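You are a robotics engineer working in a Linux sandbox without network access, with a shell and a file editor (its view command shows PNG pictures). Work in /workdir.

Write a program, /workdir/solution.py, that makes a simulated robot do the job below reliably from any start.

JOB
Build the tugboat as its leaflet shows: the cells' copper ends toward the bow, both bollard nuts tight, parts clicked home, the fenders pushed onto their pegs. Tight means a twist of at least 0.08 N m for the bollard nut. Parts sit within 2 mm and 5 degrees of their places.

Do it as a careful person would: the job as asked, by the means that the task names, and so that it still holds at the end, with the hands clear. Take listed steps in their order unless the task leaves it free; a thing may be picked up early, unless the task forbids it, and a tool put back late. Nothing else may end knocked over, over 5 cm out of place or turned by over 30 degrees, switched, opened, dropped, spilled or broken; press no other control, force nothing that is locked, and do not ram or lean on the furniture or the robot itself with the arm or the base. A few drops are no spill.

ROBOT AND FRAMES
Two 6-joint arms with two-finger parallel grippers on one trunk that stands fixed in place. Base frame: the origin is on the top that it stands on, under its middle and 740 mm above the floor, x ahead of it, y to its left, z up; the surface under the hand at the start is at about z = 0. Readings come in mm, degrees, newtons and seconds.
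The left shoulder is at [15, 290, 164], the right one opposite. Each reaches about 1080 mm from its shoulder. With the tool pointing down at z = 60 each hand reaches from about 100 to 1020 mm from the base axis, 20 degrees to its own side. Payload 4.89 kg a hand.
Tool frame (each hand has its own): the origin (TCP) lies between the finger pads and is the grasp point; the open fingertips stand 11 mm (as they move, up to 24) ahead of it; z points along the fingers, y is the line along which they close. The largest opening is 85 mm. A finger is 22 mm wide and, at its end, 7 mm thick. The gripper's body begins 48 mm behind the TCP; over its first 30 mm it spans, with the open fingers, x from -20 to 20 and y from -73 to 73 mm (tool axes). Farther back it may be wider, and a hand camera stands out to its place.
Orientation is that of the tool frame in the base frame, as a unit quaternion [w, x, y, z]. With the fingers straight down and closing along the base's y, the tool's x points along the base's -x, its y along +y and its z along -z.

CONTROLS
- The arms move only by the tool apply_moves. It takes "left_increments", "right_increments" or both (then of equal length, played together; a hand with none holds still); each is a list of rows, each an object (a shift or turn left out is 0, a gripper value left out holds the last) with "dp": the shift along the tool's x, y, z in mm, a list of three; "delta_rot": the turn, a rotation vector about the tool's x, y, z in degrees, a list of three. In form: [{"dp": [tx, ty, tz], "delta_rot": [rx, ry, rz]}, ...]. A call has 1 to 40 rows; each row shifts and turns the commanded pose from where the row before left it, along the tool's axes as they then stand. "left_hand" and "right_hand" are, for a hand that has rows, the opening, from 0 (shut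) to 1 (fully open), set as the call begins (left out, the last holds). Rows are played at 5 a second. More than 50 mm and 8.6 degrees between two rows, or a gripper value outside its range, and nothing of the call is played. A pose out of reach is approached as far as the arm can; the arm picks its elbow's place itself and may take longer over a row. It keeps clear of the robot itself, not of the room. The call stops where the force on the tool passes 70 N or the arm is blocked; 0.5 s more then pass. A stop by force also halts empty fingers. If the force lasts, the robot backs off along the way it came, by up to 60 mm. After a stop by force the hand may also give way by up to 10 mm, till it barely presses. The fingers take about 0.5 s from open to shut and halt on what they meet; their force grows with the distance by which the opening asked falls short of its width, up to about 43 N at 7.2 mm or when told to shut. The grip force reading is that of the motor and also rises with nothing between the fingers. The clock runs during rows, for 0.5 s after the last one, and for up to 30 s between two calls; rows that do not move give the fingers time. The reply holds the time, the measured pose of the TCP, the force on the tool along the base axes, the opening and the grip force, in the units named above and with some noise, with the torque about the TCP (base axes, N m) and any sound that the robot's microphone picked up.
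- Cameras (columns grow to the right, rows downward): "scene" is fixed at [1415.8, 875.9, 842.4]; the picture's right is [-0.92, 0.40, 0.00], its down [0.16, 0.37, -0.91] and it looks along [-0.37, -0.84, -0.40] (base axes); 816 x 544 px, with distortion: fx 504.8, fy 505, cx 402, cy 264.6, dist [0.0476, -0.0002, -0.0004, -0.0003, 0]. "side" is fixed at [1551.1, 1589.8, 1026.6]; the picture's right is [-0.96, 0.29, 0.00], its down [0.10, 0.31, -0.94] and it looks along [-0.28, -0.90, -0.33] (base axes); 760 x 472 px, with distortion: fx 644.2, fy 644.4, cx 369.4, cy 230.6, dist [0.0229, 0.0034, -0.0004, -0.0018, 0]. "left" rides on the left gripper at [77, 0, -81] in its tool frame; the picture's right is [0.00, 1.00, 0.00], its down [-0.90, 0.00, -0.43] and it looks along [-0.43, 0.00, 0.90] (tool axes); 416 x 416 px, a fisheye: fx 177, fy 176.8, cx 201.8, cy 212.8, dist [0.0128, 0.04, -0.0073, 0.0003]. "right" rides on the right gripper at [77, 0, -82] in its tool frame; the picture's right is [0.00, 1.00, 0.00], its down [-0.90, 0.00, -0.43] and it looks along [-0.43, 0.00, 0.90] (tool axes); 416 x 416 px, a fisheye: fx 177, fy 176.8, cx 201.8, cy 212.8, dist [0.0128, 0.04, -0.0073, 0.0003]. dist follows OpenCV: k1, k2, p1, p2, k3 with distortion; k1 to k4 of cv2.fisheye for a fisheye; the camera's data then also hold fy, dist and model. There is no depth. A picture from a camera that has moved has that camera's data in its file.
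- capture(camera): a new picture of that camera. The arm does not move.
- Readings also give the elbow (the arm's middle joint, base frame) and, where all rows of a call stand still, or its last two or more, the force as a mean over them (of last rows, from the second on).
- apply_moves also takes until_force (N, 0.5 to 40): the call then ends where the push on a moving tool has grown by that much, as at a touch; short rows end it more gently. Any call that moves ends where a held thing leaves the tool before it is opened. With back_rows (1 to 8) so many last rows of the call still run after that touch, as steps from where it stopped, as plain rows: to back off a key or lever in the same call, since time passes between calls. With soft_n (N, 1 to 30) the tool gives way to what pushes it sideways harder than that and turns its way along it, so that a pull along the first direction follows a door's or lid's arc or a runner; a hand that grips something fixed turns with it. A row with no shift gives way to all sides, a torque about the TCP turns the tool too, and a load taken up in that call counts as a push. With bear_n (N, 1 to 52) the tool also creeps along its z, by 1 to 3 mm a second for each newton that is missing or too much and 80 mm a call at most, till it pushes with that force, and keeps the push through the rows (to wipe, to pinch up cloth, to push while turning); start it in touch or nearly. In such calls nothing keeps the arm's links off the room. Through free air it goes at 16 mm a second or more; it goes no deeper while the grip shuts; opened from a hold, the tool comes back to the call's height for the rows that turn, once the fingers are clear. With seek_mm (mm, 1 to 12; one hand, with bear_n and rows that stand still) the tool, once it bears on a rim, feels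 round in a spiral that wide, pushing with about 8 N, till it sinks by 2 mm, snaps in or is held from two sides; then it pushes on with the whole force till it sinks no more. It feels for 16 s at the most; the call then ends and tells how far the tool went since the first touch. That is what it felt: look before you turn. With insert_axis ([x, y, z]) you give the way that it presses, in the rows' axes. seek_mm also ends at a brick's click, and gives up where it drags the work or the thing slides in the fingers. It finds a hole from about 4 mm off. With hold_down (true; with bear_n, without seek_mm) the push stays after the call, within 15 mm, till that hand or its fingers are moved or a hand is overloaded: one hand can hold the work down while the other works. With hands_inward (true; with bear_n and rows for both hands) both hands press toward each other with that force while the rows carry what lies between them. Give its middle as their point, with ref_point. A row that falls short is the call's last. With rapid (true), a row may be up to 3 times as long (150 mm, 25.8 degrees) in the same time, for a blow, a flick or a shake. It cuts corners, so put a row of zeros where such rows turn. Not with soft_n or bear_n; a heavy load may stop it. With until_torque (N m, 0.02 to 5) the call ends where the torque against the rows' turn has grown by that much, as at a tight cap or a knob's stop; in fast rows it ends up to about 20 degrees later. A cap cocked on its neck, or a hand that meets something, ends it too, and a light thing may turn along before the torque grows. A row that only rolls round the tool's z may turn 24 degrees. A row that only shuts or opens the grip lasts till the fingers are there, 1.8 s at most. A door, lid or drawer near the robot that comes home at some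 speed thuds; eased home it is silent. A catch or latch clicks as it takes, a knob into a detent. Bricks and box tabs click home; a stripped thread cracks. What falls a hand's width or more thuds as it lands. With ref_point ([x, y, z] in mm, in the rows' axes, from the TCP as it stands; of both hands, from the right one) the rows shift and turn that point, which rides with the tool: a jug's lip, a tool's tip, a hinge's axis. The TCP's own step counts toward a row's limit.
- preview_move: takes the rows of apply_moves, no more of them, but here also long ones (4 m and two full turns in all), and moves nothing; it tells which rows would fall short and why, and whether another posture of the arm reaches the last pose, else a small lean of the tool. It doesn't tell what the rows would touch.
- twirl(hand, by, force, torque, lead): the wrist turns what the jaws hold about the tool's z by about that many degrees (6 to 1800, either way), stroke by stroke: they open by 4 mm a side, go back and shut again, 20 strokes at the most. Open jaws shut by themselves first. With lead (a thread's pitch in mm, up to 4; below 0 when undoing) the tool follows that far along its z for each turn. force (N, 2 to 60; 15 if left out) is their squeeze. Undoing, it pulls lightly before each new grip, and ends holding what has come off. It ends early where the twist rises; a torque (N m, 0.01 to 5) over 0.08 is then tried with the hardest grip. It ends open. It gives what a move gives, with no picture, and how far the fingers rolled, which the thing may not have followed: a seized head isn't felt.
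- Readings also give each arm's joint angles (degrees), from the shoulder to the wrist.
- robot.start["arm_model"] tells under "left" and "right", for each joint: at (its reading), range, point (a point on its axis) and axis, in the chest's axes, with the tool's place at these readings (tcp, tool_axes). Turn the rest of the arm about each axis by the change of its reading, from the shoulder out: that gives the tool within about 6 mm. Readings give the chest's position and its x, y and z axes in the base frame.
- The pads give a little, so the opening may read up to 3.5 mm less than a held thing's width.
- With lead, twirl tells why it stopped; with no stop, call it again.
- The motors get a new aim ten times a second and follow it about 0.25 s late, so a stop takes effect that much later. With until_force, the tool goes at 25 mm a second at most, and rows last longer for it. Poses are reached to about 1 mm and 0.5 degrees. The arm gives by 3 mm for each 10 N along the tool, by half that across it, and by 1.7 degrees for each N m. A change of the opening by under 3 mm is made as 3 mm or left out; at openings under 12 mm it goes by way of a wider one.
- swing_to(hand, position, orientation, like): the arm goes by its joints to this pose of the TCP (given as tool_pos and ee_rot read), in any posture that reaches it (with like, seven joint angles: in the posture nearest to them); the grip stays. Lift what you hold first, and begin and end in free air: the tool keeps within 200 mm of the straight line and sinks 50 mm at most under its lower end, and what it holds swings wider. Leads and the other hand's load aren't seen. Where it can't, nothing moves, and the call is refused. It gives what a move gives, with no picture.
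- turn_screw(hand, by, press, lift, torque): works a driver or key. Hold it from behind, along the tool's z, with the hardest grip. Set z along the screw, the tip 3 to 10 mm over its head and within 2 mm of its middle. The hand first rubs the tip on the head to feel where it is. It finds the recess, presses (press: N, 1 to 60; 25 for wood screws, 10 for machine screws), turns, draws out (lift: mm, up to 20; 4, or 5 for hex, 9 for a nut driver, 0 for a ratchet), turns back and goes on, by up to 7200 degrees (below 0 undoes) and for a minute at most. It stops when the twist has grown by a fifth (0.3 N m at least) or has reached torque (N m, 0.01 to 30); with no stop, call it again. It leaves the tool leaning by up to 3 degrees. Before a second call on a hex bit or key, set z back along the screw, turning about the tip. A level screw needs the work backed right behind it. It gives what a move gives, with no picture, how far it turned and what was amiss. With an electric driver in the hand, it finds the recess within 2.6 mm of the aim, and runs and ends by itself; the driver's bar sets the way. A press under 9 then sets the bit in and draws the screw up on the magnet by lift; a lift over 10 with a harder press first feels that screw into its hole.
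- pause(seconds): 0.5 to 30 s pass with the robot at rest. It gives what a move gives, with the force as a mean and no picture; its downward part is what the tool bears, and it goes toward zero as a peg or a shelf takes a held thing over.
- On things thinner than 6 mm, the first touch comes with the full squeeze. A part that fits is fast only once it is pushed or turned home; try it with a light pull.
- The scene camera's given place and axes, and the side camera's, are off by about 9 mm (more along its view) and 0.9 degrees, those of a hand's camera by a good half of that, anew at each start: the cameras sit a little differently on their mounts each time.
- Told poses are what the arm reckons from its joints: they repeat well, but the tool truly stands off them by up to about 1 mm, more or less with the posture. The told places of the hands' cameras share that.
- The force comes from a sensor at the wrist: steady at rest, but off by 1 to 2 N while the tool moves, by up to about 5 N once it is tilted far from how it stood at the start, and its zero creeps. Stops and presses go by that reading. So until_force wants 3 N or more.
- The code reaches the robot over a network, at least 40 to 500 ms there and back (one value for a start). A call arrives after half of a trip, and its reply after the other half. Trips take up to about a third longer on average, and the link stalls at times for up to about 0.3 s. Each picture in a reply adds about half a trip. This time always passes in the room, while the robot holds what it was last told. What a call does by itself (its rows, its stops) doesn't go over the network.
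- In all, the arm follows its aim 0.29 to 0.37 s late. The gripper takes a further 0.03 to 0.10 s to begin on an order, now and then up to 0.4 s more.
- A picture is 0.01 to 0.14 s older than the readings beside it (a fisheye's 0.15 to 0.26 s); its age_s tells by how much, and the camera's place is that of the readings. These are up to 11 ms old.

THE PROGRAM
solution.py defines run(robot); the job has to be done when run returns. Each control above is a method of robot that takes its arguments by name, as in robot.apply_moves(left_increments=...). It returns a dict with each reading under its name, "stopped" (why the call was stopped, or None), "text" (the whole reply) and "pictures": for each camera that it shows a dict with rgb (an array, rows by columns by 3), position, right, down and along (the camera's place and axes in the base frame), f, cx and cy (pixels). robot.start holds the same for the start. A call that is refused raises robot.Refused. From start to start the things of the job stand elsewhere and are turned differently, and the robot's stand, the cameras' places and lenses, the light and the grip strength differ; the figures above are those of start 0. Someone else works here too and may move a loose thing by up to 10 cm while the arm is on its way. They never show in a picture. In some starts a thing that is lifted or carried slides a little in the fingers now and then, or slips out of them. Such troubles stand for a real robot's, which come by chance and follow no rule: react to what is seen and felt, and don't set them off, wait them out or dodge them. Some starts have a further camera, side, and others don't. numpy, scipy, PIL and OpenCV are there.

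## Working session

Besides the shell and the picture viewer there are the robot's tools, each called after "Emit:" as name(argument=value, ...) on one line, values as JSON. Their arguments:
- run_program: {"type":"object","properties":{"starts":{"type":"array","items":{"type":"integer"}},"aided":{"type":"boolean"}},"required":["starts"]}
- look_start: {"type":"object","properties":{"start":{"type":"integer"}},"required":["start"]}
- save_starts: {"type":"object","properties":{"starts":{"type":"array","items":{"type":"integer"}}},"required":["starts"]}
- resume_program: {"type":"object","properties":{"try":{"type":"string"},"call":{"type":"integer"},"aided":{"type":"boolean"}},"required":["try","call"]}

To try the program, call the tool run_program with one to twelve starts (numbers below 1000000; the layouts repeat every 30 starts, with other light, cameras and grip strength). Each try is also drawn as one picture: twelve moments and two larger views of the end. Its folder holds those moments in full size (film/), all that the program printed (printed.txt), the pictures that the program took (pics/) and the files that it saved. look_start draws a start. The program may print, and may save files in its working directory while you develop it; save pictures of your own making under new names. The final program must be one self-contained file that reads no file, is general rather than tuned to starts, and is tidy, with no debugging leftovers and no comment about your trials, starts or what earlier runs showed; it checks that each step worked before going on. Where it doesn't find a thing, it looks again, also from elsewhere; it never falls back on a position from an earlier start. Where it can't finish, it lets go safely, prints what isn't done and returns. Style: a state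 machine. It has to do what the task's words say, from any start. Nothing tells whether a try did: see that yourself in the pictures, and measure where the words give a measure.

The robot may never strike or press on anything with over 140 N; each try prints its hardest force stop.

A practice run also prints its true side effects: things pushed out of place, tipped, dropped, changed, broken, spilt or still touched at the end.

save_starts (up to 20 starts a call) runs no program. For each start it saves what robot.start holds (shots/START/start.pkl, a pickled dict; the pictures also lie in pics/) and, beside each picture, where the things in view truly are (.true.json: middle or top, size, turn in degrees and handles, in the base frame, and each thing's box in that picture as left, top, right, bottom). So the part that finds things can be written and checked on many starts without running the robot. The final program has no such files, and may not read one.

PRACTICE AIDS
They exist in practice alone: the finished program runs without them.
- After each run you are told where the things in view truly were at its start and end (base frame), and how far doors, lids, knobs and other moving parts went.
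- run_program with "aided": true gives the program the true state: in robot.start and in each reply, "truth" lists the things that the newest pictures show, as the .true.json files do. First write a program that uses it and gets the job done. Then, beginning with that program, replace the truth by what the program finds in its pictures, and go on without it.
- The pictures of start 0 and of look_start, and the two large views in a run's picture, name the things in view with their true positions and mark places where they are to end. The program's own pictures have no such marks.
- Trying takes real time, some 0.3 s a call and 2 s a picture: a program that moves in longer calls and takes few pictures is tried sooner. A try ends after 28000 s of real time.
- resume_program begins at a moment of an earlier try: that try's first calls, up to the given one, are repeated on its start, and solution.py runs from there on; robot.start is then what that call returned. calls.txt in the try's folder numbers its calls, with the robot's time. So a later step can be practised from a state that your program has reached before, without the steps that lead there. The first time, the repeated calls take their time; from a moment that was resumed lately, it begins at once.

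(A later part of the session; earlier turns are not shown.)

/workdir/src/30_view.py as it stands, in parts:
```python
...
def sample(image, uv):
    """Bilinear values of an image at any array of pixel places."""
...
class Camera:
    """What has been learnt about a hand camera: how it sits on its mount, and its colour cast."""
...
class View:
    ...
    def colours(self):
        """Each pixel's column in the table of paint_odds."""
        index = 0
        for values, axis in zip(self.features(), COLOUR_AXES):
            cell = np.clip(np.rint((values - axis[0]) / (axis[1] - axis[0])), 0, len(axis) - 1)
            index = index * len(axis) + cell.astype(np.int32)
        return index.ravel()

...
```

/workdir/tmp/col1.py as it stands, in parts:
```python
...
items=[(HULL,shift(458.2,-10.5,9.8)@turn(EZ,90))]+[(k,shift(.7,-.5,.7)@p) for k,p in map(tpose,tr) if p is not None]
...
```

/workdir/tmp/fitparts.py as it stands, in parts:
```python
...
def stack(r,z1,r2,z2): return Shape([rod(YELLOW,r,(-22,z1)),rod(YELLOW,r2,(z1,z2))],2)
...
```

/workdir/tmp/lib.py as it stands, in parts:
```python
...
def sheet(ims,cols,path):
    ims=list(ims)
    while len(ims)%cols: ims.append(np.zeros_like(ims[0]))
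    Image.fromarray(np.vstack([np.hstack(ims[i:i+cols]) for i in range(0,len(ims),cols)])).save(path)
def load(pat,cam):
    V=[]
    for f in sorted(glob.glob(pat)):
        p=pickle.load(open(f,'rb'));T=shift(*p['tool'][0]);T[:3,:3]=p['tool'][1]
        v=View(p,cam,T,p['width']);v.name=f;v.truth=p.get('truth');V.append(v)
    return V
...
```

```bash
cd /workdir && cat src/30_view.py tmp/lib.py tmp/col1.py
```

```text
# ---------------------------------------------------------------------------------------------
# Pictures, and fitting shapes to them
# ---------------------------------------------------------------------------------------------

# How the paints look under neutral light. A colour is given by its redness, its yellowness and its
# brightness against the surroundings; a paint by a few clusters: share, middle and spread.
LOOKS = {
}
MAT_TINT = np.array([0.92, 1.14, 0.94])
COLOUR_AXES = (np.linspace(-1.5, 2.0, 141), np.linspace(-1.6, 1.3, 88), np.linspace(-1.8, 1.2, 16))


@functools.lru_cache(maxsize=None)
def paint_odds():
    """For each paint and colour, how much the colour speaks for the paint (a log ratio)."""
    grid = np.stack(np.meshgrid(*COLOUR_AXES, indexing="ij"), -1).reshape(-1, 3).astype(np.float32)
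    density = np.full((NOTHING + 1, len(grid)), 1e-3, np.float32)
    for paint, clusters in LOOKS.items():
        for share, middle, spread in clusters:
            far = (((grid - middle) / spread) ** 2).sum(1)
            density[paint] += share / np.prod(spread) * (1 + far / 6) ** -4.5
    usual = 0.35 * (density[MAT] + density[BENCH]) + 0.025 * density[WHITE:ANY].sum(0)
    odds = np.log(density / usual + 0.1)
    odds[ANY:] = 0
    return np.minimum(odds, 2.5)


def sample(image, uv):
    """Bilinear values of an image at any array of pixel places."""
    flat = np.asarray(uv, np.float32).reshape(-1, 2)
    count = len(flat)
    rows = np.resize(flat, (count // 1024 + 1, 1024, 2)) if count else np.zeros((1, 1, 2), np.float32)
    values = cv2.remap(image, rows, None, cv2.INTER_LINEAR, borderMode=cv2.BORDER_REPLICATE)
    return values.reshape(-1, *image.shape[2:])[:count].reshape(*np.shape(uv)[:-1], *image.shape[2:])


def sureness(strength):
    return strength ** 2 / (strength ** 2 + 0.07 ** 2)


@dataclass(eq=False)
class Camera:
    """What has been learnt about a hand camera: how it sits on its mount, and its colour cast."""
    mount: np.ndarray = field(default_factory=lambda: np.eye(4))
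    cast: np.ndarray = field(default_factory=lambda: np.ones(3))


class View:
    """A picture from a hand camera, with the place it was taken from."""

    FIELD = 63.0
    WAYS = 8

    def __init__(self, picture, camera, tool, opening):
        self.rgb = np.asarray(picture["rgb"], np.uint8)
        self.focal = np.array([picture["f"], picture["fy"]])
        self.centre = np.array([picture["cx"], picture["cy"]])
        self.bend = np.array(picture["dist"], float)
        self.told = shift(*picture["position"])
        axes = np.column_stack([picture[key] for key in ("right", "down", "along")])
        self.told[:3, :3] = Rotation.from_matrix(axes).as_matrix()
        self.camera, self.tool, self.opening = camera, tool, round(min(opening, WIDEST))
        self.smooth = cv2.GaussianBlur(self.rgb.astype(np.float32), (0, 0), 0.6)
        self.level = cv2.GaussianBlur(self.smooth.mean(2), (0, 0), 2.0) + 25

    @property
    def pose(self):
        return self.told @ self.camera.mount

    @property
    def eye(self):
        return self.pose[:3, 3]

    def _bent(self, theta):
        k, t2 = self.bend, theta * theta
        return theta * (1 + t2 * (k[0] + t2 * (k[1] + t2 * (k[2] + t2 * k[3]))))

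    def pixels(self, points):
        pose = self.pose
        local = (points - pose[:3, 3]) @ pose[:3, :3]
        out = np.maximum(np.hypot(local[..., 0], local[..., 1]), 1e-9)
        scale = self._bent(np.minimum(np.arctan2(out, local[..., 2]), 1.6)) / out
        return local[..., :2] * scale[..., None] * self.focal + self.centre

    def flow(self, points):
        """The pixels of points, and how these move with each axis of space."""
        uv = self.pixels(points + np.vstack([np.zeros(3), 0.2 * np.eye(3)])[:, None])
        return uv[0], ((uv[1:] - uv[0]) / 0.2).transpose(1, 2, 0)

    def shows(self, points):
        """Which points lie in the lens's field and are not behind the gripper."""
        pose = self.pose
        inside = unit(points - pose[:3, 3]) @ pose[:3, 2] > np.cos(np.radians(self.FIELD))
        inside[inside] = ~hidden(points[inside], pose[:3, 3], [(gripper(self.opening, 0.5), self.tool)])
        return inside

    def features(self):
        """Redness, yellowness and brightness against the surroundings, for each pixel."""
        whiteness = np.clip((self.smooth.min(2, keepdims=True) - 215) / 35, 0, 1)
        rgb = self.smooth / (self.camera.cast.astype(np.float32) ** (1 - whiteness))
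        grey = rgb.mean(2) + 8
        small = cv2.resize(np.minimum(grey, 255).astype(np.uint8), None, fx=0.25, fy=0.25)
        around = cv2.resize(cv2.medianBlur(small, 15), grey.shape[::-1])
        red, green, blue = rgb.transpose(2, 0, 1)
        return (red - green) / grey, ((red + green) / 2 - blue) / grey, np.log(grey / np.maximum(around, 8))

    def colours(self):
        """Each pixel's column in the table of paint_odds."""
        index = 0
        for values, axis in zip(self.features(), COLOUR_AXES):
            cell = np.clip(np.rint((values - axis[0]) / (axis[1] - axis[0])), 0, len(axis) - 1)
            index = index * len(axis) + cell.astype(np.int32)
        return index.ravel()

    def ridges(self):
        """For each of a few directions and each pixel, how surely an edge is crossed there."""
        du, dv = (cv2.Sobel(self.smooth, cv2.CV_32F, *d, scale=0.125) for d in ((1, 0), (0, 1)))
        uu, uv, vv = ((a * b).sum(2) for a, b in ((du, du), (du, dv), (dv, dv)))
        maps = []
        for c, s in circle((0, 0), 1, 2 * self.WAYS)[:self.WAYS].astype(np.float32):
            over = np.maximum(c * c * uu + 2 * c * s * uv + s * s * vv, 0)
            steep = np.sqrt(over) - 0.8 * np.sqrt(np.maximum(uu + vv - over, 0))
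            maps.append((255 * sureness(np.maximum(steep, 0) / self.level)).astype(np.uint8).ravel())
        return np.array(maps)

    def cells(self, uv):
        """Flat indices of the nearest pixels."""
        rows, columns = self.level.shape
        whole = (uv + 0.5).astype(np.int32)
        return np.clip(whole[..., 1], 0, rows - 1) * columns + np.clip(whole[..., 0], 0, columns - 1)

    def find_edges(self, uv, across, reach):
        """How far along its normal the picture's edge lies from each pixel, and how sure that is."""
        steps = np.arange(-reach - 1.5, reach + 1.6, 0.5)
        places = uv[:, None] + across[:, None] * steps[:, None]
        beside = np.column_stack([across[:, 1], -across[:, 0]])[:, None]
        left, middle, right = (sample(self.smooth, places + k * beside) for k in (-1, 0, 1))
        profile = (left + 2 * middle + right) / 4
        over = np.linalg.norm(profile[:, 4:] - profile[:, :-4], axis=-1) / 2
        steep = np.maximum(over - 0.3 * np.linalg.norm(right - left, axis=-1)[:, 2:-2], 0)
        peak = (steep[:, 1:-1] >= steep[:, :-2]) & (steep[:, 1:-1] > steep[:, 2:])
        strength = steep[:, 1:-1] / sample(self.level, uv)[:, None]
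        merit = peak * np.sqrt(strength) * np.exp(-0.5 * (steps[3:-3] / (0.7 * reach)) ** 2)
        best, rows = merit.argmax(1), np.arange(len(uv))
        before, at, after = (steep[rows, best + k] for k in range(3))
        fine = 0.5 * (before - after) / np.minimum(before - 2 * at + after, -1e-6)
        return steps[best + 3] + 0.5 * np.clip(fine, -1, 1), peak[rows, best] * sureness(strength[rows, best])


def hidden(points, eye, others):
    """Which points are behind one of the other (shape, pose) pairs."""
    behind = np.zeros(len(points), bool)
    gaps = np.linalg.norm(points - eye, axis=1)
    rays = (points - eye) / gaps[:, None]
    for shape, pose in others:
        middle = carry(pose, shape.middle) - eye
        near = (middle @ middle - (rays @ middle) ** 2 < shape.radius ** 2) & ~behind
        if near.any():
            depth, _ = shape.cast(carry(inverse(pose), eye), rays[near] @ pose[:3, :3])
            behind[near] = depth < gaps[near] - 1.5
    return behind


class Outline:
    """The edge points of a placed shape that a view shows."""

    def __init__(self, shape, pose, view, others=()):
        eye = carry(inverse(pose), view.eye)
        points, ways = shape.edges(eye)
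        beside = np.cross(ways, unit(points - eye))
        both_sides = points + 0.45 * unit(beside) * np.array([1, -1])[:, None, None]
        depth, paints = (a.reshape(2, -1) for a in shape.cast(eye, unit(both_sides.reshape(-1, 3) - eye)))
        seen = depth.max(0) > np.linalg.norm(points - eye, axis=1) - 0.7
        seen &= np.linalg.norm(beside, axis=1) > 0.25
        world = carry(pose, points[seen])
        seen[seen] = view.shows(world) & ~hidden(world, view.eye, others)
        self.index = np.flatnonzero(seen)
        self.points = carry(pose, points[seen])
        self.uv, self.flow = view.flow(self.points)
        way = np.einsum("nij,nj->ni", self.flow, ways[seen] @ pose[:3, :3].T)
        self.length = np.linalg.norm(way, axis=1) * shape.spacing
        self.across = unit(way[:, ::-1] * (1, -1))
        self.contrast = paints[0, seen] != paints[1, seen]

    def equations(self, view, reach, about):
        """Rows, pixel errors and weights that tie a small motion about a point to the picture."""
        error, sure = view.find_edges(self.uv, self.across, reach)
        gradient = np.einsum("ni,nij->nj", self.across, self.flow)
        rows = np.hstack([gradient, np.radians(np.cross(self.points - about, gradient))])
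        return rows, error, sure * np.where(self.contrast, 1.0, 0.35) / (1 + (error / (0.3 * reach)) ** 2)


def displaced(uv, flow, levers, steps):
    """The pixels of points after each of many small motions."""
    motion = np.concatenate([flow, np.radians(np.cross(levers[:, None], flow))], axis=2)
    moves = steps.astype(np.float32) @ motion.reshape(-1, 6).T.astype(np.float32)
    return uv.astype(np.float32) + moves.reshape(len(steps), -1, 2)


def scores(shape, pose, views, steps=np.zeros((1, 6)), others=()):
    """How well the pictures bear out a shape after each small step, and the most they could."""
    about = carry(pose, shape.middle)
    total, most = np.zeros(len(steps)), 0.0
    for view in views:
        edge = Outline(shape, pose, view, others)
        cells = view.cells(displaced(edge.uv, edge.flow, edge.points - about, steps))
        way = np.rint(np.arctan2(edge.across[:, 1], edge.across[:, 0]) / np.pi * view.WAYS).astype(int)
        weight, bar = edge.length * np.where(edge.contrast, 1, 0.5), np.where(edge.contrast, 0.4, 0.25)
        total += (view.ridges[way % view.WAYS, cells] / np.float32(255) - bar) @ weight
        most += (1 - bar) @ weight

        eye = carry(inverse(pose), view.eye)
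        skin = shape.skin[((eye - shape.skin[:, :3]) * shape.skin[:, 3:6]).sum(1) > 0]
        thinning = 1 + len(skin) // 400
        skin = skin[::thinning]
        points = carry(pose, skin[:, :3])
        seen = view.shows(points) & ~hidden(points, view.eye, [(shape, pose), *others])
        skin, points = skin[seen], points[seen]
        uv, flow = view.flow(points)
        normals = skin[:, 3:6] @ pose[:3, :3].T
        pixels = np.abs((np.cross(flow[:, 0], flow[:, 1]) * normals).sum(1)) * skin[:, 6] * thinning
        cells = view.cells(displaced(uv, flow, points - about, steps))
        total += 0.1 * paint_odds()[skin[:, 7].astype(int), view.colours[cells]] @ pixels
        most += 0.15 * pixels[skin[:, 7] != ANY].sum()
    return total, most


def fit(shape, pose, views, slack, others=(), reaches=(2.5, 2, 1.5), axes=np.eye(3)):
    """Draw a pose onto the pictures' edges. Slack is how far it may go along and about the axes."""
    frame = np.kron(np.eye(2), axes)
    prior = frame @ np.diag(3 / np.square(slack)) @ frame.T
    gone = np.zeros(6)
    for reach in reaches:
        about = carry(pose, shape.middle)
        normal, pull = prior.copy(), -prior @ gone
        for view in views:
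            rows, error, weight = Outline(shape, pose, view, others).equations(view, reach, about)
            normal += (rows.T * weight) @ rows
            pull += rows.T @ (weight * error)
        step = np.linalg.solve(normal, pull)
        pose, gone = nudge(pose, step, about), gone + step
    return pose


def calibrate(shape, pose, views):
    """Correct a camera's mount from its views of a standing thing, and return that thing's pose."""
    camera = views[0].camera
    prior = np.diag(3 / np.square([20, 20, 0.3, 0.02, 0.02, 10, 6, 6, 6, 1, 1, 1]))
    gone = np.zeros(12)
    for reach in (8, 6, 5, 4, 3, 2.5, 2, 1.5, 1.5):
        about = carry(pose, shape.middle)
        normal, pull = prior.copy(), -prior @ gone
        for view in views:
            outline = Outline(shape, pose, view)
            rows, error, weight = outline.equations(view, reach, about)
            from_eye = rows[:, 3:] + np.radians(np.cross(about - view.eye, rows[:, :3]))
            rows = np.hstack([rows, -rows[:, :3] @ view.pose[:3, :3], -from_eye @ view.pose[:3, :3]])
            normal += (rows.T * weight) @ rows
            pull += rows.T @ (weight * error)
        step = np.linalg.solve(normal, pull)
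        pose, gone = nudge(pose, step[:6], about), gone + step
        camera.mount = camera.mount @ nudge(np.eye(4), step[6:], np.zeros(3))
    return pose

import sys,pickle,glob,os,time
SRC=sorted(glob.glob('/workdir/src/*.py'))
exec(compile(''.join(open(f).read() for f in SRC),'solution','exec'))
from PIL import Image
np.set_printoptions(suppress=True,precision=2,linewidth=160)
def sheet(ims,cols,path):
    ims=list(ims)
    while len(ims)%cols: ims.append(np.zeros_like(ims[0]))
    Image.fromarray(np.vstack([np.hstack(ims[i:i+cols]) for i in range(0,len(ims),cols)])).save(path)
def load(pat,cam):
    V=[]
    for f in sorted(glob.glob(pat)):
        p=pickle.load(open(f,'rb'));T=shift(*p['tool'][0]);T[:3,:3]=p['tool'][1]
        v=View(p,cam,T,p['width']);v.name=f;v.truth=p.get('truth');V.append(v)
    return V
def crop(v,Tg,span,n,items=(),g=1.0,text=None):
    Tg=np.array(Tg,float);a=unit(Tg-v.eye);r=v.pose[:3,0]-a*(a@v.pose[:3,0])
    r=unit(r);d=np.cross(a,r);s=span/n
    jj,ii=np.meshgrid(np.arange(n)-n/2,np.arange(n)-n/2)
    uv=v.pixels(Tg+jj[...,None]*r*s+ii[...,None]*d*s).astype(np.float32)
    im=cv2.remap(v.rgb,uv,None,cv2.INTER_CUBIC);im=(255*(im/255)**g).astype(np.uint8).copy()
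    for sh,T in items:
        o=Outline(sh,T,v);W=o.points-v.eye
        W=W*((np.linalg.norm(Tg-v.eye))/(W@a))[:,None]+v.eye-Tg
        for (x,y),c in zip(np.column_stack([W@r,W@d])/s+n/2,o.contrast):
            if abs(x)<3000 and abs(y)<3000: cv2.circle(im,(int(x*8),int(y*8)),7,(255,0,255) if c else (0,255,255),-1,cv2.LINE_AA,3)
    if text: cv2.putText(im,text,(2,12),0,0.42,(255,255,0),1,cv2.LINE_AA)
    return im
def overlay(v,items,k=2):
    im=cv2.resize(v.rgb,None,fx=k,fy=k,interpolation=cv2.INTER_CUBIC)
    for sh,T in items:
        o=Outline(sh,T,v)
        for (x,y),c in zip((o.uv+.5)*k-.5,o.contrast): cv2.circle(im,(int(x*8),int(y*8)),5,(255,0,255) if c else (0,255,255),-1,cv2.LINE_AA,3)
    return im
def named(truth,n): return [t for t in truth if n in t['name']]
exec(open('tmp/lib.py').read())
M=pickle.load(open('tmp/mounts.pkl','rb'))
KN={'slug':SLUG,'deck':DECK,'fender':FENDER,'motor':MOTOR,'cell':CELL,'nut':NUT,'cabin':CABIN,'winch':WINCH,'wheelhouse':WHEELHOUSE,'smokestack':STACK}
def tpose(t):
    k=KN[t['name'].split()[-1]];c=np.array(t['centre'])
    if k is CELL: return k,shift(*c)@turn(EZ,t['yaw'])@turn(EY,90)
    if k is FENDER: return k,shift(*c)@turn(EY,90)
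    if t['tilt']>2: return k,None
    return k,shift(*c)@turn(EZ,t['yaw'])@shift(z=-7 if k is DECK else 0)
sets=[]
for s,h in((1,'l'),(1,'r'),(6,'r'),(7,'r'),(9,'l'),(9,'r'),(15,'r'),(17,'l')):
    cam=Camera(M[s,h][0]);V=load(f'runs/005_start{s}/[cs]{h}*.pkl',cam)
    tr={(t['name'],tuple(t['centre'])):t for v in V for t in v.truth}.values()
    d=named(tr,'deck')[0]['centre']
    items=[(HULL,M[s,h][1])]+[x for x in map(tpose,tr) if x[1] is not None]
    sets.append((V,items,shift(d[0]-90,d[1],9)))
m=np.load('tmp/m13.npy');cam=Camera(shift(*m[:3])@turn(m[3:],1));V=load('runs/004_start13/*.pkl',cam)
tr={(t['name'],tuple(t['centre'])):t for v in V for t in (v.truth or [])}.values()
items=[(HULL,shift(458.2,-10.5,9.8)@turn(EZ,90))]+[(k,shift(.7,-.5,.7)@p) for k,p in map(tpose,tr) if p is not None]
items+=[(MOTOR,shift(371.7,-351.5,10.5)@turn(EZ,8)@turn(EX,90)),(WINCH,shift(633.7,261.5,19.7)@turn(EZ,-76)@turn(EY,94)),(STACK,shift(650.7,344.5,13.7)@turn(EZ,-175)@turn(EY,90)),(ROOF,shift(526,281.6,9.8)@turn(EZ,45)),(MAST,shift(552.1,144,16.9)@turn([66.6,71.33,-68.88],1)),(RING,shift(675,195,15)),(SLUG,shift(508.7,-353.5,10.7)@turn(EZ,172)@turn(EY,90))]
sets.append((V[::2],items,shift(520.7,-10.5,9.8)))
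S={p:[] for p in range(ANY)}
for V,items,mat in sets:
    its=[(k.shape,fit(k.shape,p,V[:13] if len(V)<14 else V,[1,1,.5,.01,.01,2])) if k is not HULL else (k.shape,p) for k,p in items];tints=[];bt=[]
    for v in V:
        g=np.array([(x,y,0) for x in range(-150,151,8) for y in range(-315,316,8)],float);P=carry(mat,g)
        P=P[v.shows(P)&~hidden(P,v.eye,its)];c=sample(v.smooth,v.pixels(P));c=c[c.max(1)<250]
        tint=np.median(c/c.mean(1,keepdims=True),0);tints.append(tint);v.camera.cast=tint/MAT_TINT
        F=np.dstack(v.features())
        B=carry(mat,np.array([(x,y,-9) for x in range(-170,185,8) for y in list(range(-480,-335,8))+list(range(335,480,8))],float));B=B[v.shows(B)&~hidden(B,v.eye,its)]
        if len(B): S[BENCH].append(sample(F,v.pixels(B))[::5]);c=sample(v.smooth,v.pixels(B));bt.append(np.median(c/c.mean(1,keepdims=True),0))
        al=its+[(WORKMAT.shape,mat)]
        for sh,T in al:
            e=carry(inverse(T),v.eye);sk=sh.skin[(unit(e-sh.skin[:,:3])*sh.skin[:,3:6]).sum(1)>0.3]
            if len(sk)>600: sk=sk[np.random.choice(len(sk),600,False)]
            P=carry(T,sk[:,:3]);ok=v.shows(P)&~hidden(P,v.eye,al)&(np.linalg.norm(P-v.eye,axis=1)<330)
            f=sample(F,v.pixels(P[ok]))
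            for p in np.unique(sk[ok,7]).astype(int):
                if p<ANY: S[p].append(f[sk[ok,7]==p])
    print(V[0].name[5:18],'mat',np.mean(tints,0),np.std(tints,0)*10,'bench',np.mean(bt,0))
S={p:np.concatenate(v) for p,v in S.items() if v};pickle.dump(S,open('tmp/colours.pkl','wb'))
```

```bash
cd /workdir && cat dev/xlib.py dev/e3.py dev/e4.py; ls runs runs/005_start1 runs/006_start5 runs/003_start0 | head -150
```

```text
import numpy as np, time, pickle, json
from scipy.spatial.transform import Rotation as Rot
def q2R(q): return Rot.from_quat([q[1],q[2],q[3],q[0]]).as_matrix()
def R2q(R):
    q=Rot.from_matrix(R).as_quat(); return [float(q[3]),float(q[0]),float(q[1]),float(q[2])]
def rot(axis,deg):
    a=np.array({'x':[1,0,0],'y':[0,1,0],'z':[0,0,1]}[axis] if isinstance(axis,str) else axis,float)
    return Rot.from_rotvec(a/np.linalg.norm(a)*np.radians(deg)).as_matrix()
DOWN=np.diag([-1.,1,-1])
def down(yaw=0): return rot('z',yaw)@DOWN
CAM_P=np.array([77,0,-81.5]); CAM_R=np.array([[0,1,0],[-0.9016,0,-0.4326],[-0.4326,0,0.9016]]).T
class X:
    def __init__(s,robot):
        s.r=robot; s.last=robot.start; s.n=0
    def pose(s,h): return np.array(s.last[h+'_tool_pos']),q2R(s.last[h+'_ee_rot'])
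    def rows(s,p0,R0,p1,R1,step=40,ang=8,nmin=1):
        rv=Rot.from_matrix(R0.T@R1).as_rotvec()
        n=max(nmin,int(np.ceil(np.linalg.norm(p1-p0)/step)),int(np.ceil(np.degrees(np.linalg.norm(rv))/ang)))
        out=[];R=R0
        for i in range(n):
            out.append({'dp':[float(v) for v in R.T@(p1-p0)/n],'delta_rot':[float(v) for v in np.degrees(rv)/n]})
            R=R@Rot.from_rotvec(rv/n).as_matrix()
        return out
    def call(s,h,rows,grip=None,**kw):
        kw[h+'_increments']=rows
        if grip is not None: kw[h+'_hand']=float(np.clip(grip/85.,0,1))
        s.last=s.r.apply_moves(**kw); return s.last
    def move(s,h,p,R=None,step=40,ang=8,grip=None,still=0,say=None,**kw):
        p0,R0=s.pose(h)
        if R is None: R=R0
        rows=s.rows(p0,R0,np.array(p,float),R,step,ang)+[{}]*still
        for i in range(0,len(rows),40):
            r=s.call(h,rows[i:i+40],grip,**kw)
            if r['stopped']: break
        p1,R1=s.pose(h)
        if say or r['stopped']: s.say(h,say or 'move',' err',np.round(p1-p,1),round(np.degrees(np.linalg.norm(Rot.from_matrix(R.T@R1).as_rotvec())),2))
        return r
    def say(s,h,*a):
        r=s.last
        print(*a,'| t',r.get('clock'),'p',r[h+'_tool_pos'],'F',r[h+'_contact_force'],'T',r[h+'_wrist_torque'],'w',r[h+'_grip_width'],'g',r[h+'_grasp_force'],'stop',r['stopped'],{k:v for k,v in r.items() if not k.startswith(('left','right','chest')) and k not in('clock','text','pictures','stopped','truth','arm_model')})
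    def grip(s,h,w,n=3):
        return s.call(h,[{}]*n,w)
    def snap(s,cam,name=None):
        r=s.r.capture(camera=cam); p=r['pictures'][cam]
        if name:
            q=dict(p); 
            if cam in('left','right'): q['tool']=s.pose(cam); q['width']=s.last[cam+'_grip_width']
            q['truth']=r.get('truth')
            pickle.dump(q,open(name+'.pkl','wb'))
        return p
    def cam_pose(s,pos,along,right):
        along=np.array(along,float);along/=np.linalg.norm(along)
        right=np.array(right,float);right-=along*(right@along);right/=np.linalg.norm(right)
        Rc=np.stack([right,np.cross(along,right),along],1)
        R=Rot.from_matrix(Rc@CAM_R.T).as_matrix()
        return np.array(pos,float)-R@CAM_P,R
def run(robot):
    x=X(robot)
    d=[t for t in robot.start['truth'] if t['name']=='tugboat deck'][0]['centre']
    H=np.array([d[0]-152,d[1],0])
    def both(pl,Rl,pr,Rr,**kw):
        a=x.rows(*x.pose('left'),pl,Rl,45); b=x.rows(*x.pose('right'),pr,Rr,45); n=max(len(a),len(b))
        a=x.rows(*x.pose('left'),pl,Rl,45,nmin=n); b=x.rows(*x.pose('right'),pr,Rr,45,nmin=n)
        x.last=robot.apply_moves(left_increments=a+[{}],right_increments=b+[{}],**kw)
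        if x.last['stopped']: print(x.last['stopped'])
    k=0
    for cx,cy in((-40,190),(-40,320),(60,320),(160,320),(160,190),(60,190)):
        both(H+[cx+77,cy,150],down(0),H+[cx+77,-cy,150],down(0))
        x.snap('left',f'sl{k}');x.snap('right',f'sr{k}');k+=1
    for h,o,sg in(('right','left',-1),('left','right',1)):
        k=0
        for cam,yaw,tilt in(((10,60,180),0,0),((90,0,180),0,-15),((-10,-50,180),0,0),((0,90,140),-80*sg,25),((60,0,200),-140*sg,0),((0,-70,180),70*sg,0),((150,0,230),0,0)):
            R=down(yaw)@rot('y',-tilt); p=H+np.array(cam)*[1,sg,1]-R@CAM_P
            if k==0:
                po=H+[100,-sg*400,220]
                both(*((p,R,po,down(0)) if h=='left' else (po,down(0),p,R)))
            else:
                if k==5: x.move(h,(p+x.pose(h)[0])/2,down(-40*sg))
                x.move(h,p,R,still=1,step=45)
            x.snap(h,f'c{h[0]}{k}');k+=1
    for h in('left','right'):
        for w in(60,40,20,0):
            x.grip(h,w,4); x.snap(h,f'g{h[0]}{w}')
def tip(w): return 11+np.sqrt(57.5**2-(w/2-5.7)**2)-44
class E(X):
    def __init__(s,robot):
        super().__init__(robot); s.T=robot.start['truth']
        d=s.find('deck')[0]['centre']; s.H=np.array([d[0]-152.+0.3,d[1]-0.3,9.])
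    def find(s,n): return [t for t in s.T if n in t['name']]
    def hp(s,x,y,z): return s.H+[-y,x,z]
    def look(s,h,name=None):
        r=s.r.capture(camera='scene'); s.T=r['truth']
        if name: s.snap(h,name)
    def tell(s,n):
        s.look(None)
        print('   truth',n,[(np.round([t['centre'][1]-s.H[1],s.H[0]-t['centre'][0],t['centre'][2]-9]).tolist(),t['yaw'],t['tilt']) for t in s.find(n)])
    def fine(s,h,p,R):
        s.move(h,p,R,still=1)
        for i in range(2):
            if np.linalg.norm(s.pose(h)[0]-p)<0.25: break
            s.move(h,p,R,still=1)
    def pick(s,h,c,yaw,w,tipz,close=0,name=None):
        R=down(yaw); p=np.array([c[0],c[1],tipz+tip(w)]); q=s.pose(h)[0]
        s.move(h,[q[0],q[1],max(q[2],190)]); s.move(h,[p[0],p[1],190],R,grip=min(85,w+20)); s.move(h,p+[0,0,30],R,still=1)
        if name: s.snap(h,name+'_pre')
        s.fine(h,p,R); s.grip(h,close,5); s.say(h,'gripped',name)
        s.move(h,[p[0],p[1],190],R,still=2); s.say(h,'lifted')
        if name: s.snap(h,name+'_held')
        return p[2]-c[2]
    def put(s,h,c,yaw,dz,w,name,force=25,above=14,openby=8,release=True,**kw):
        R=down(yaw);p=np.array(c)+[0,0,dz]
        s.move(h,[p[0],p[1],190],R); s.fine(h,p+[0,0,above],R); s.say(h,'above; goal',np.round(p,1)); s.snap(h,name+'_above')
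        s.move(h,p-[0,0,4],R,step=3,until_force=4,say='touch')
        s.call(h,[{}]*8,bear_n=force,**kw); s.say(h,'bear',np.round(s.pose(h)[0]-p,1))
        s.call(h,[{}]*3); s.say(h,'still',np.round(s.pose(h)[0]-p,1))
        if release:
            s.grip(h,w+openby,4); s.say(h,'open',np.round(s.pose(h)[0]-p,1))
            s.move(h,[p[0],p[1],190],R,still=1); s.snap(h,name+'_done')
def near(yaw,period,to=0): return (yaw-to+period/2)%period-period/2+to
def run(robot):
    x=E(robot); h='right'
    x.move('left',x.H+[100,400,250],down(0))
    for k,t in enumerate(x.find('slug')):
        c=t['centre']; dz=x.pick(h,c,90,20,c[2]-1,name=f'slug{k}')
        x.put(h,x.hp((66,34)[k],0,18),90,dz,20,f'slug{k}'); x.tell('slug')
    for k,t in enumerate(x.find('cell')):
        c=t['centre']; yaw=near(t['yaw'],180,45); dz=x.pick(h,c,yaw,14,c[2]-4,name=f'cell{k}')
        to=90 if abs(near(yaw-t['yaw'],360))<1 else -90
        x.put(h,x.hp(-18,(15,-15)[k],20),to,dz,14,f'cell{k}',openby=6); x.tell('cell')
    t=x.find('motor')[0]; c=t['centre']; yaw=near(t['yaw'],180,45); dz=x.pick(h,c,yaw,20,c[2]+1,name='motor')
    to=90 if abs(near(yaw-t['yaw'],360))<1 else -90
    x.put(h,x.hp(-73.7,0,15),to,dz,20,'motor'); x.tell('motor')
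    c=np.array(x.find('deck')[0]['centre'])+[0,5,0]; dz=x.pick(h,c,90,48,25.5,name='deck')
    x.put(h,x.hp(5,0,50),90,dz,48,'deck',above=24); x.tell('deck')
    x.move(h,x.H+[100,-400,250],down(0)); h='left'
    for k,t in enumerate(x.find('nut')):
        c=t['centre']; dz=x.pick(h,c,0,19,c[2]-3,name=f'nut{k}')
        x.put(h,x.hp((94,-102)[k],0,48+8.5),0,dz,19,f'nut{k}',force=5,above=20,release=False)
        for i in range(3):
            x.last=robot.twirl(hand=h,by=1080,force=15,torque=0.15,lead=1.5); x.say(h,'twirl'); x.tell('nut')
            if x.last['stopped']: break
        x.move(h,x.pose(h)[0]+[0,0,80],still=1); x.snap(h,f'nut{k}_done')
runs:
003_start0
004_start13
005_start1
005_start15
005_start17
005_start6
005_start7
005_start9
006_start18
006_start5
007_start13

runs/003_start0:
calls.txt
film
film.png
leaf0.pkl
leaf1.pkl
leaf10.pkl
leaf11.pkl
leaf2.pkl
leaf3.pkl
leaf4.pkl
leaf5.pkl
leaf6.pkl
leaf7.pkl
leaf8.pkl
leaf9.pkl
pics
printed.txt
solution.py

runs/005_start1:
calls.txt
cl0.pkl
cl1.pkl
cl2.pkl
cl3.pkl
cl4.pkl
cl5.pkl
cl6.pkl
cr0.pkl
cr1.pkl
cr2.pkl
cr3.pkl
cr4.pkl
cr5.pkl
cr6.pkl
film
film.png
gl0.pkl
gl20.pkl
gl40.pkl
gl60.pkl
gr0.pkl
gr20.pkl
gr40.pkl
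gr60.pkl
pics
printed.txt
sl0.pkl
sl1.pkl
sl2.pkl
sl3.pkl
sl4.pkl
sl5.pkl
solution.py
sr0.pkl
sr1.pkl
sr2.pkl
sr3.pkl
sr4.pkl
sr5.pkl

runs/006_start5:
calls.txt
cell0_above.pkl
cell0_done.pkl
cell0_held.pkl
cell0_pre.pkl
cell1_above.pkl
cell1_done.pkl
cell1_held.pkl
cell1_pre.pkl
deck_above.pkl
deck_done.pkl
deck_held.pkl
deck_pre.pkl
film
film.png
motor_above.pkl
motor_done.pkl
motor_held.pkl
motor_pre.pkl
nut0_above.pkl
nut0_done.pkl
nut0_held.pkl
nut0_pre.pkl
nut1_above.pkl
nut1_done.pkl
nut1_held.pkl
nut1_pre.pkl
pics
printed.txt
slug0_above.pkl
slug0_done.pkl
slug0_held.pkl
slug0_pre.pkl
slug1_above.pkl
slug1_done.pkl
slug1_held.pkl
slug1_pre.pkl
solution.py
```

View /workdir/start0/pics/000_scene.png

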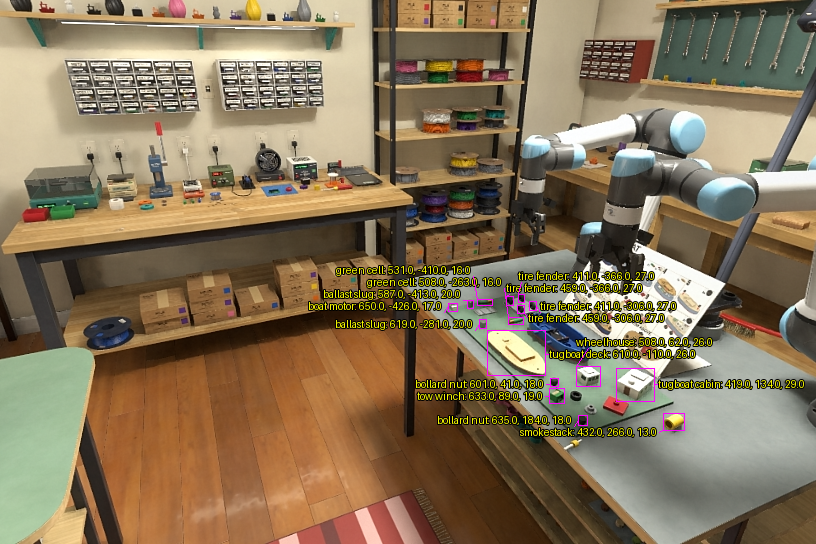

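```bash
cd /workdir && cat > tmp/a.py <<'E'
exec(open('tmp/lib.py').read())
ims=[]
for s in (7,):
    for h in 'lr':
        V=load(f'runs/005_start{s}/s{h}*.pkl',Camera())
        ims+=[v.rgb for v in V]
sheet(ims,4,'tmp/a.png')
E
python tmp/a.py
```

```text
(no output)
```

View /workdir/tmp/a.png

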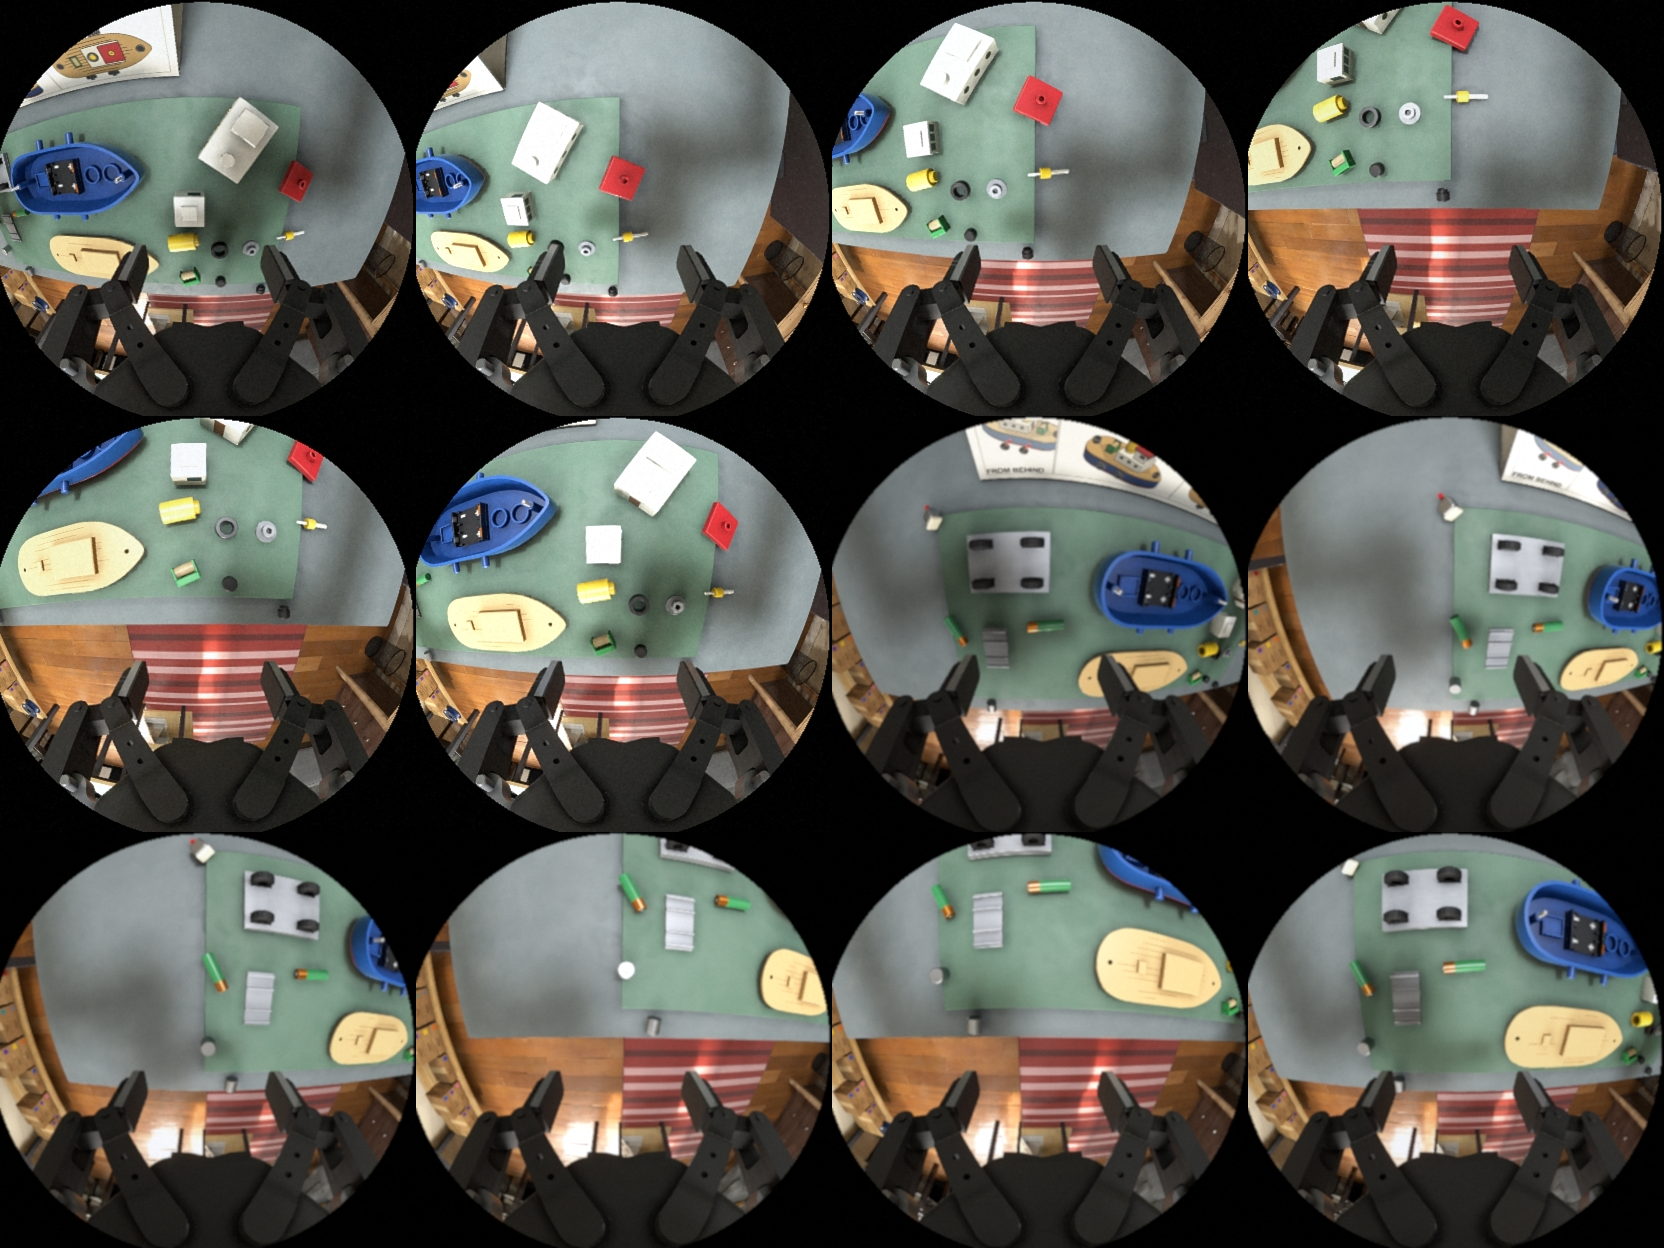

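```bash
cd /workdir && cat tmp/col2.py; python tmp/col2.py
```

```text
import pickle,numpy as np,cv2
from PIL import Image
S=pickle.load(open('tmp/colours.pkl','rb'));N='MAT BENCH WHITE BLACK YELLOW RED GREEN COPPER TAN STEEL BLUE CREAM GREY'.split()
ims=[]
for p,f in S.items():
    r=1.7 if N[p] in('YELLOW','RED','GREEN','COPPER','BLUE','TAN') else 0.6
    a=np.histogram2d(f[:,1],f[:,0],110,[[-r,r],[-r,r]])[0][::-1];b=np.histogram2d(f[:,2],f[:,0],110,[[-2,2],[-r,r]])[0][::-1]
    im=np.vstack([(np.log1p(x)/np.log1p(x.max())*255) for x in(a,b)]).astype(np.uint8);im=cv2.applyColorMap(cv2.resize(im,None,fx=2,fy=2,interpolation=0),cv2.COLORMAP_HOT)[...,::-1].copy()
    for y in(110,330): cv2.line(im,(0,y),(220,y),(0,90,255))
    cv2.line(im,(110,0),(110,440),(0,90,255));cv2.rectangle(im,(0,0),(219,439),(90,90,90));cv2.putText(im,f'{N[p]} {len(f)} r{r}',(2,14),0,0.5,(0,255,0));ims.append(im)
while len(ims)%7: ims.append(ims[0]*0)
Image.fromarray(np.vstack([np.hstack(ims[i:i+7]) for i in range(0,len(ims),7)])).save('tmp/a.png')
```

View /workdir/tmp/a.png

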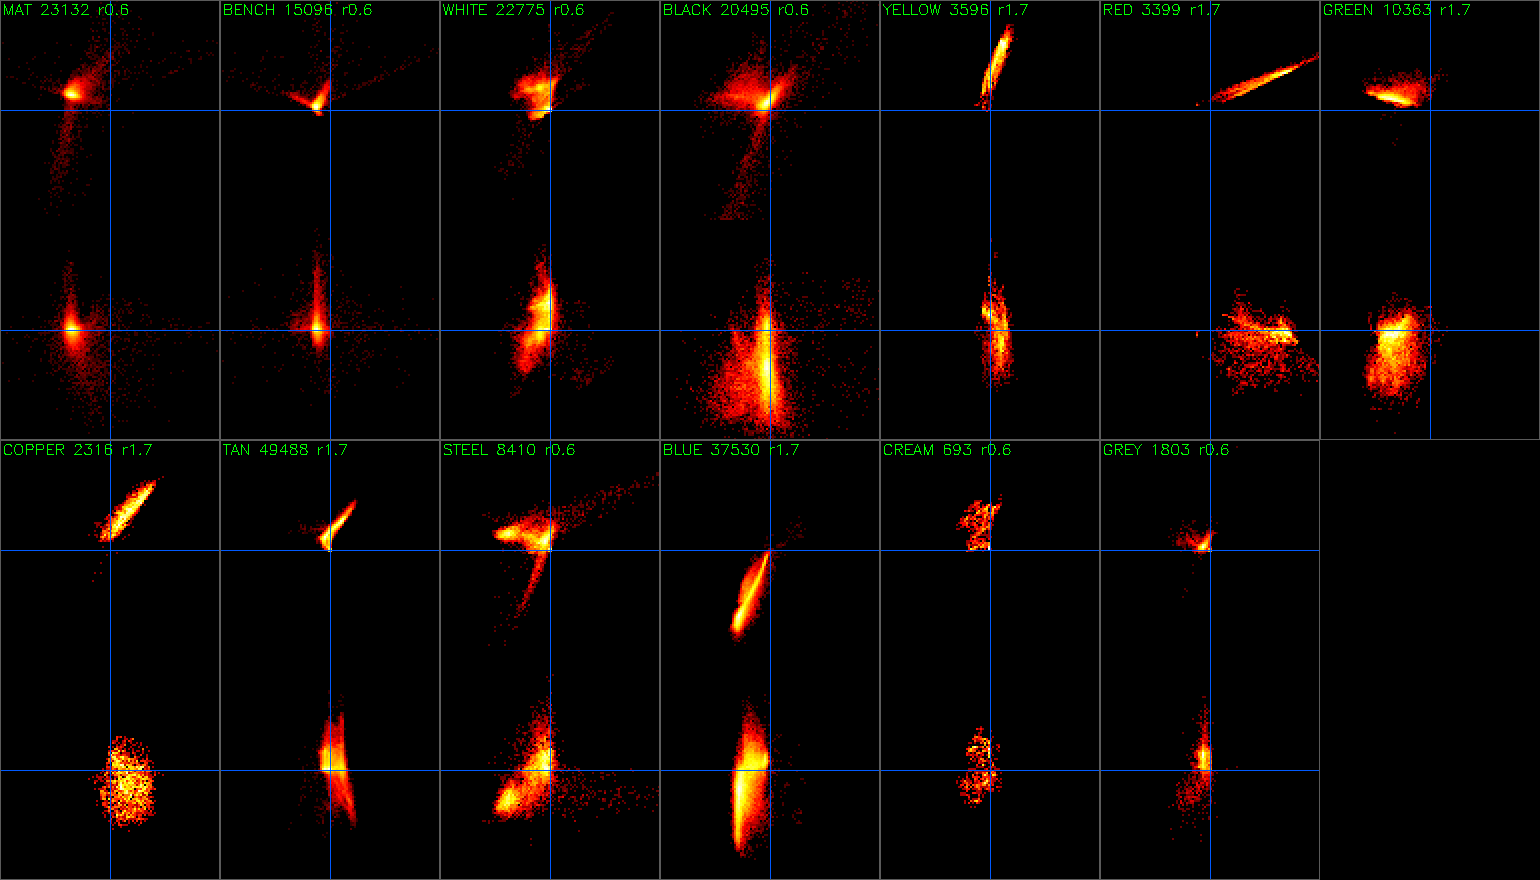

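```bash
cd /workdir && python - <<'E'
import re
s=open('src/30_view.py').read()
a=s.index('# How the paints look');b=s.index('def sample(')
new='''# How the paints look under neutral light. A colour is given by its redness, its yellowness and its
# brightness against the surroundings; a paint by streaks: share, both ends, spread of tint and light.
LOOKS = {
}
MAT_TINT = np.array([0.95, 1.11, 0.94])
COLOUR_AXES = (np.linspace(-1.5, 2.0, 141), np.linspace(-1.6, 1.3, 88), np.linspace(-1.8, 1.2, 16))


def streak(colours, start, end, tint, light):
    """The density, at these colours, of a paint that lies between two colours."""
    spread = np.array([tint, tint, light])
    way, off = np.subtract(end, start) / spread, (colours - start) / spread
    off = off - np.clip(off @ way / (way @ way), 0, 1)[:, None] * way
    return (1 + (off ** 2).sum(1) / 6) ** -4.5 / spread.prod() / (1 + np.linalg.norm(way) / 2.7)


@functools.lru_cache(maxsize=None)
def paint_odds():
    """For each paint and colour, how much the colour speaks for the paint (a log ratio)."""
    grid = np.stack(np.meshgrid(*COLOUR_AXES, indexing="ij"), -1).reshape(-1, 3)
    density = np.full((NOTHING + 1, len(grid)), 0.02, np.float32)
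    for paint, streaks in LOOKS.items():
        density[paint] += sum(share * streak(grid, *rest) for share, *rest in streaks)
    usual = 0.35 * (density[MAT] + density[BENCH]) + 0.025 * density[WHITE:ANY].sum(0)
    odds = np.log(density / usual + 0.1)
    odds[ANY:] = 0
    return np.minimum(odds, 2.5)


'''
open('src/30_view.py','w').write(s[:a]+new+s[b:])
E
python tmp/col1.py
cat > tmp/col3.py <<'E'
exec(open('tmp/lib.py').read())
from scipy.optimize import minimize
S=pickle.load(open('tmp/colours.pkl','rb'));N='MAT BENCH WHITE BLACK YELLOW RED GREEN COPPER TAN STEEL BLUE CREAM GREY'.split()
I={MAT:[((-.15,.085,-.1),(-.15,.085,.1))],BENCH:[((-.01,.015,-.1),(-.01,.015,.1))],
WHITE:[((0,.02,.3),(.02,.1,.6)),((.02,.12,.1),(-.08,.1,-.4))],BLACK:[((.04,.04,-1.4),(.03,.03,-.2)),((-.15,.06,-1.2),(0,.06,-.6))],
YELLOW:[((0,.4,.3),(.35,1.15,-.1))],RED:[((.4,.25,0),(1.4,.7,-.1))],GREEN:[((-.25,.13,0),(-.8,.25,-.3))],COPPER:[((.05,.3,0),(.65,.95,-.3))],
TAN:[((-.05,.15,.2),(.15,.45,.1)),((.15,.45,0),(.42,.75,-.6))],STEEL:[((.03,.04,.5),(0,.07,-.3)),((-.2,.09,-.6),(-.05,.09,-.3))],BLUE:[((-.1,-.3,.1),(-.45,-1.2,-.4))],CREAM:[((0,.05,.5),(0,.2,-.3))],GREY:[((.02,.02,.4),(0,.04,-.1))]}
for p,init in I.items():
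    f=S[p][np.random.default_rng(0).choice(len(S[p]),min(4000,len(S[p])),False)].astype(float);n=len(init)
    def un(x): 
        x=x.reshape(n,9);w=np.exp(x[:,8]);w/=w.sum()
        return [(w[i],x[i,:3],x[i,3:6],np.hypot(x[i,6],.012 if p<2 else .02),np.hypot(x[i,7],.08 if p<2 else .15)) for i in range(n)]
    nll=lambda x:-np.log(0.02+sum(s*streak(f,*r) for s,*r in un(x))).mean()
    r=minimize(nll,np.array([[*a,*b,.03,.2,0] for a,b in init]).ravel(),method='L-BFGS-B')
    R=lambda v:tuple(float(round(x,2))+0.0 for x in v)
    print(f'    {N[p]}:',str([(float(round(s,1)),R(a),R(b),float(round(t,3)),float(round(l,2))) for s,a,b,t,l in un(r.x)])+',')
E
python tmp/col3.py
```

```text
005_start1/cl mat [0.99 1.11 0.9 ] [0.04 0.05 0.04] bench [1.06 1.02 0.92]
005_start1/cr mat [0.99 1.11 0.91] [0.03 0.05 0.03] bench [1.04 1.02 0.94]
005_start6/cr mat [0.98 1.1  0.92] [0.04 0.07 0.02] bench [1.03 1.01 0.96]
005_start7/cr mat [0.91 1.12 0.98] [0.05 0.05 0.03] bench [0.97 1.02 1.01]
005_start9/cl mat [1.03 1.11 0.87] [0.03 0.05 0.03] bench [1.08 1.02 0.91]
005_start9/cr mat [0.99 1.11 0.9 ] [0.03 0.05 0.02] bench [1.04 1.01 0.94]
005_start15/c mat [0.93 1.11 0.96] [0.05 0.05 0.01] bench [0.97 1.02 1.  ]
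005_start17/c mat [0.97 1.11 0.92] [0.03 0.04 0.02] bench [1.01 1.02 0.96]
004_start13/c mat [0.88 1.13 0.99] [0.04 0.07 0.07] bench [0.93 1.04 1.04]
    MAT: [(1.0, (-0.15, 0.09, -0.01), (-0.16, 0.09, 0.01), 0.015, 0.09)],
    BENCH: [(1.0, (-0.01, 0.04, 0.01), (-0.02, 0.02, 0.06), 0.014, 0.11)],
    WHITE: [(0.5, (-0.01, 0.0, 0.34), (0.0, 0.01, 0.47), 0.02, 0.18), (0.5, (0.06, 0.12, 0.3), (-0.05, 0.12, -0.27), 0.026, 0.17)],
    BLACK: [(0.7, (0.06, 0.07, -0.81), (0.02, 0.03, -0.54), 0.02, 0.44), (0.3, (-0.07, 0.08, -1.38), (-0.03, 0.07, -0.25), 0.084, 0.16)],
    YELLOW: [(1.0, (-0.01, 0.32, 0.29), (0.32, 1.11, -0.2), 0.044, 0.32)],
    RED: [(1.0, (0.33, 0.22, -0.1), (1.37, 0.66, -0.12), 0.03, 0.23)],
    GREEN: [(1.0, (-0.3, 0.15, -0.09), (-0.7, 0.21, -0.35), 0.054, 0.29)],
    COPPER: [(1.0, (0.05, 0.26, -0.1), (0.64, 0.92, -0.36), 0.057, 0.33)],
    TAN: [(0.2, (-0.01, 0.01, 0.05), (0.04, 0.21, 0.16), 0.023, 0.15), (0.8, (-0.04, 0.17, 0.16), (0.3, 0.52, 0.03), 0.02, 0.18)],
    STEEL: [(0.3, (-0.05, -0.15, 0.59), (0.07, 0.15, 0.0), 0.021, 0.25), (0.7, (-0.19, 0.09, -0.61), (0.03, 0.06, 0.11), 0.026, 0.15)],
    BLUE: [(1.0, (-0.03, -0.18, 0.34), (-0.5, -1.17, -0.54), 0.04, 0.3)],
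    CREAM: [(1.0, (-0.01, 0.04, 0.41), (0.02, 0.22, -0.29), 0.036, 0.16)],
    GREY: [(1.0, (0.01, 0.02, 0.22), (0.02, 0.04, 0.01), 0.02, 0.2)],
```

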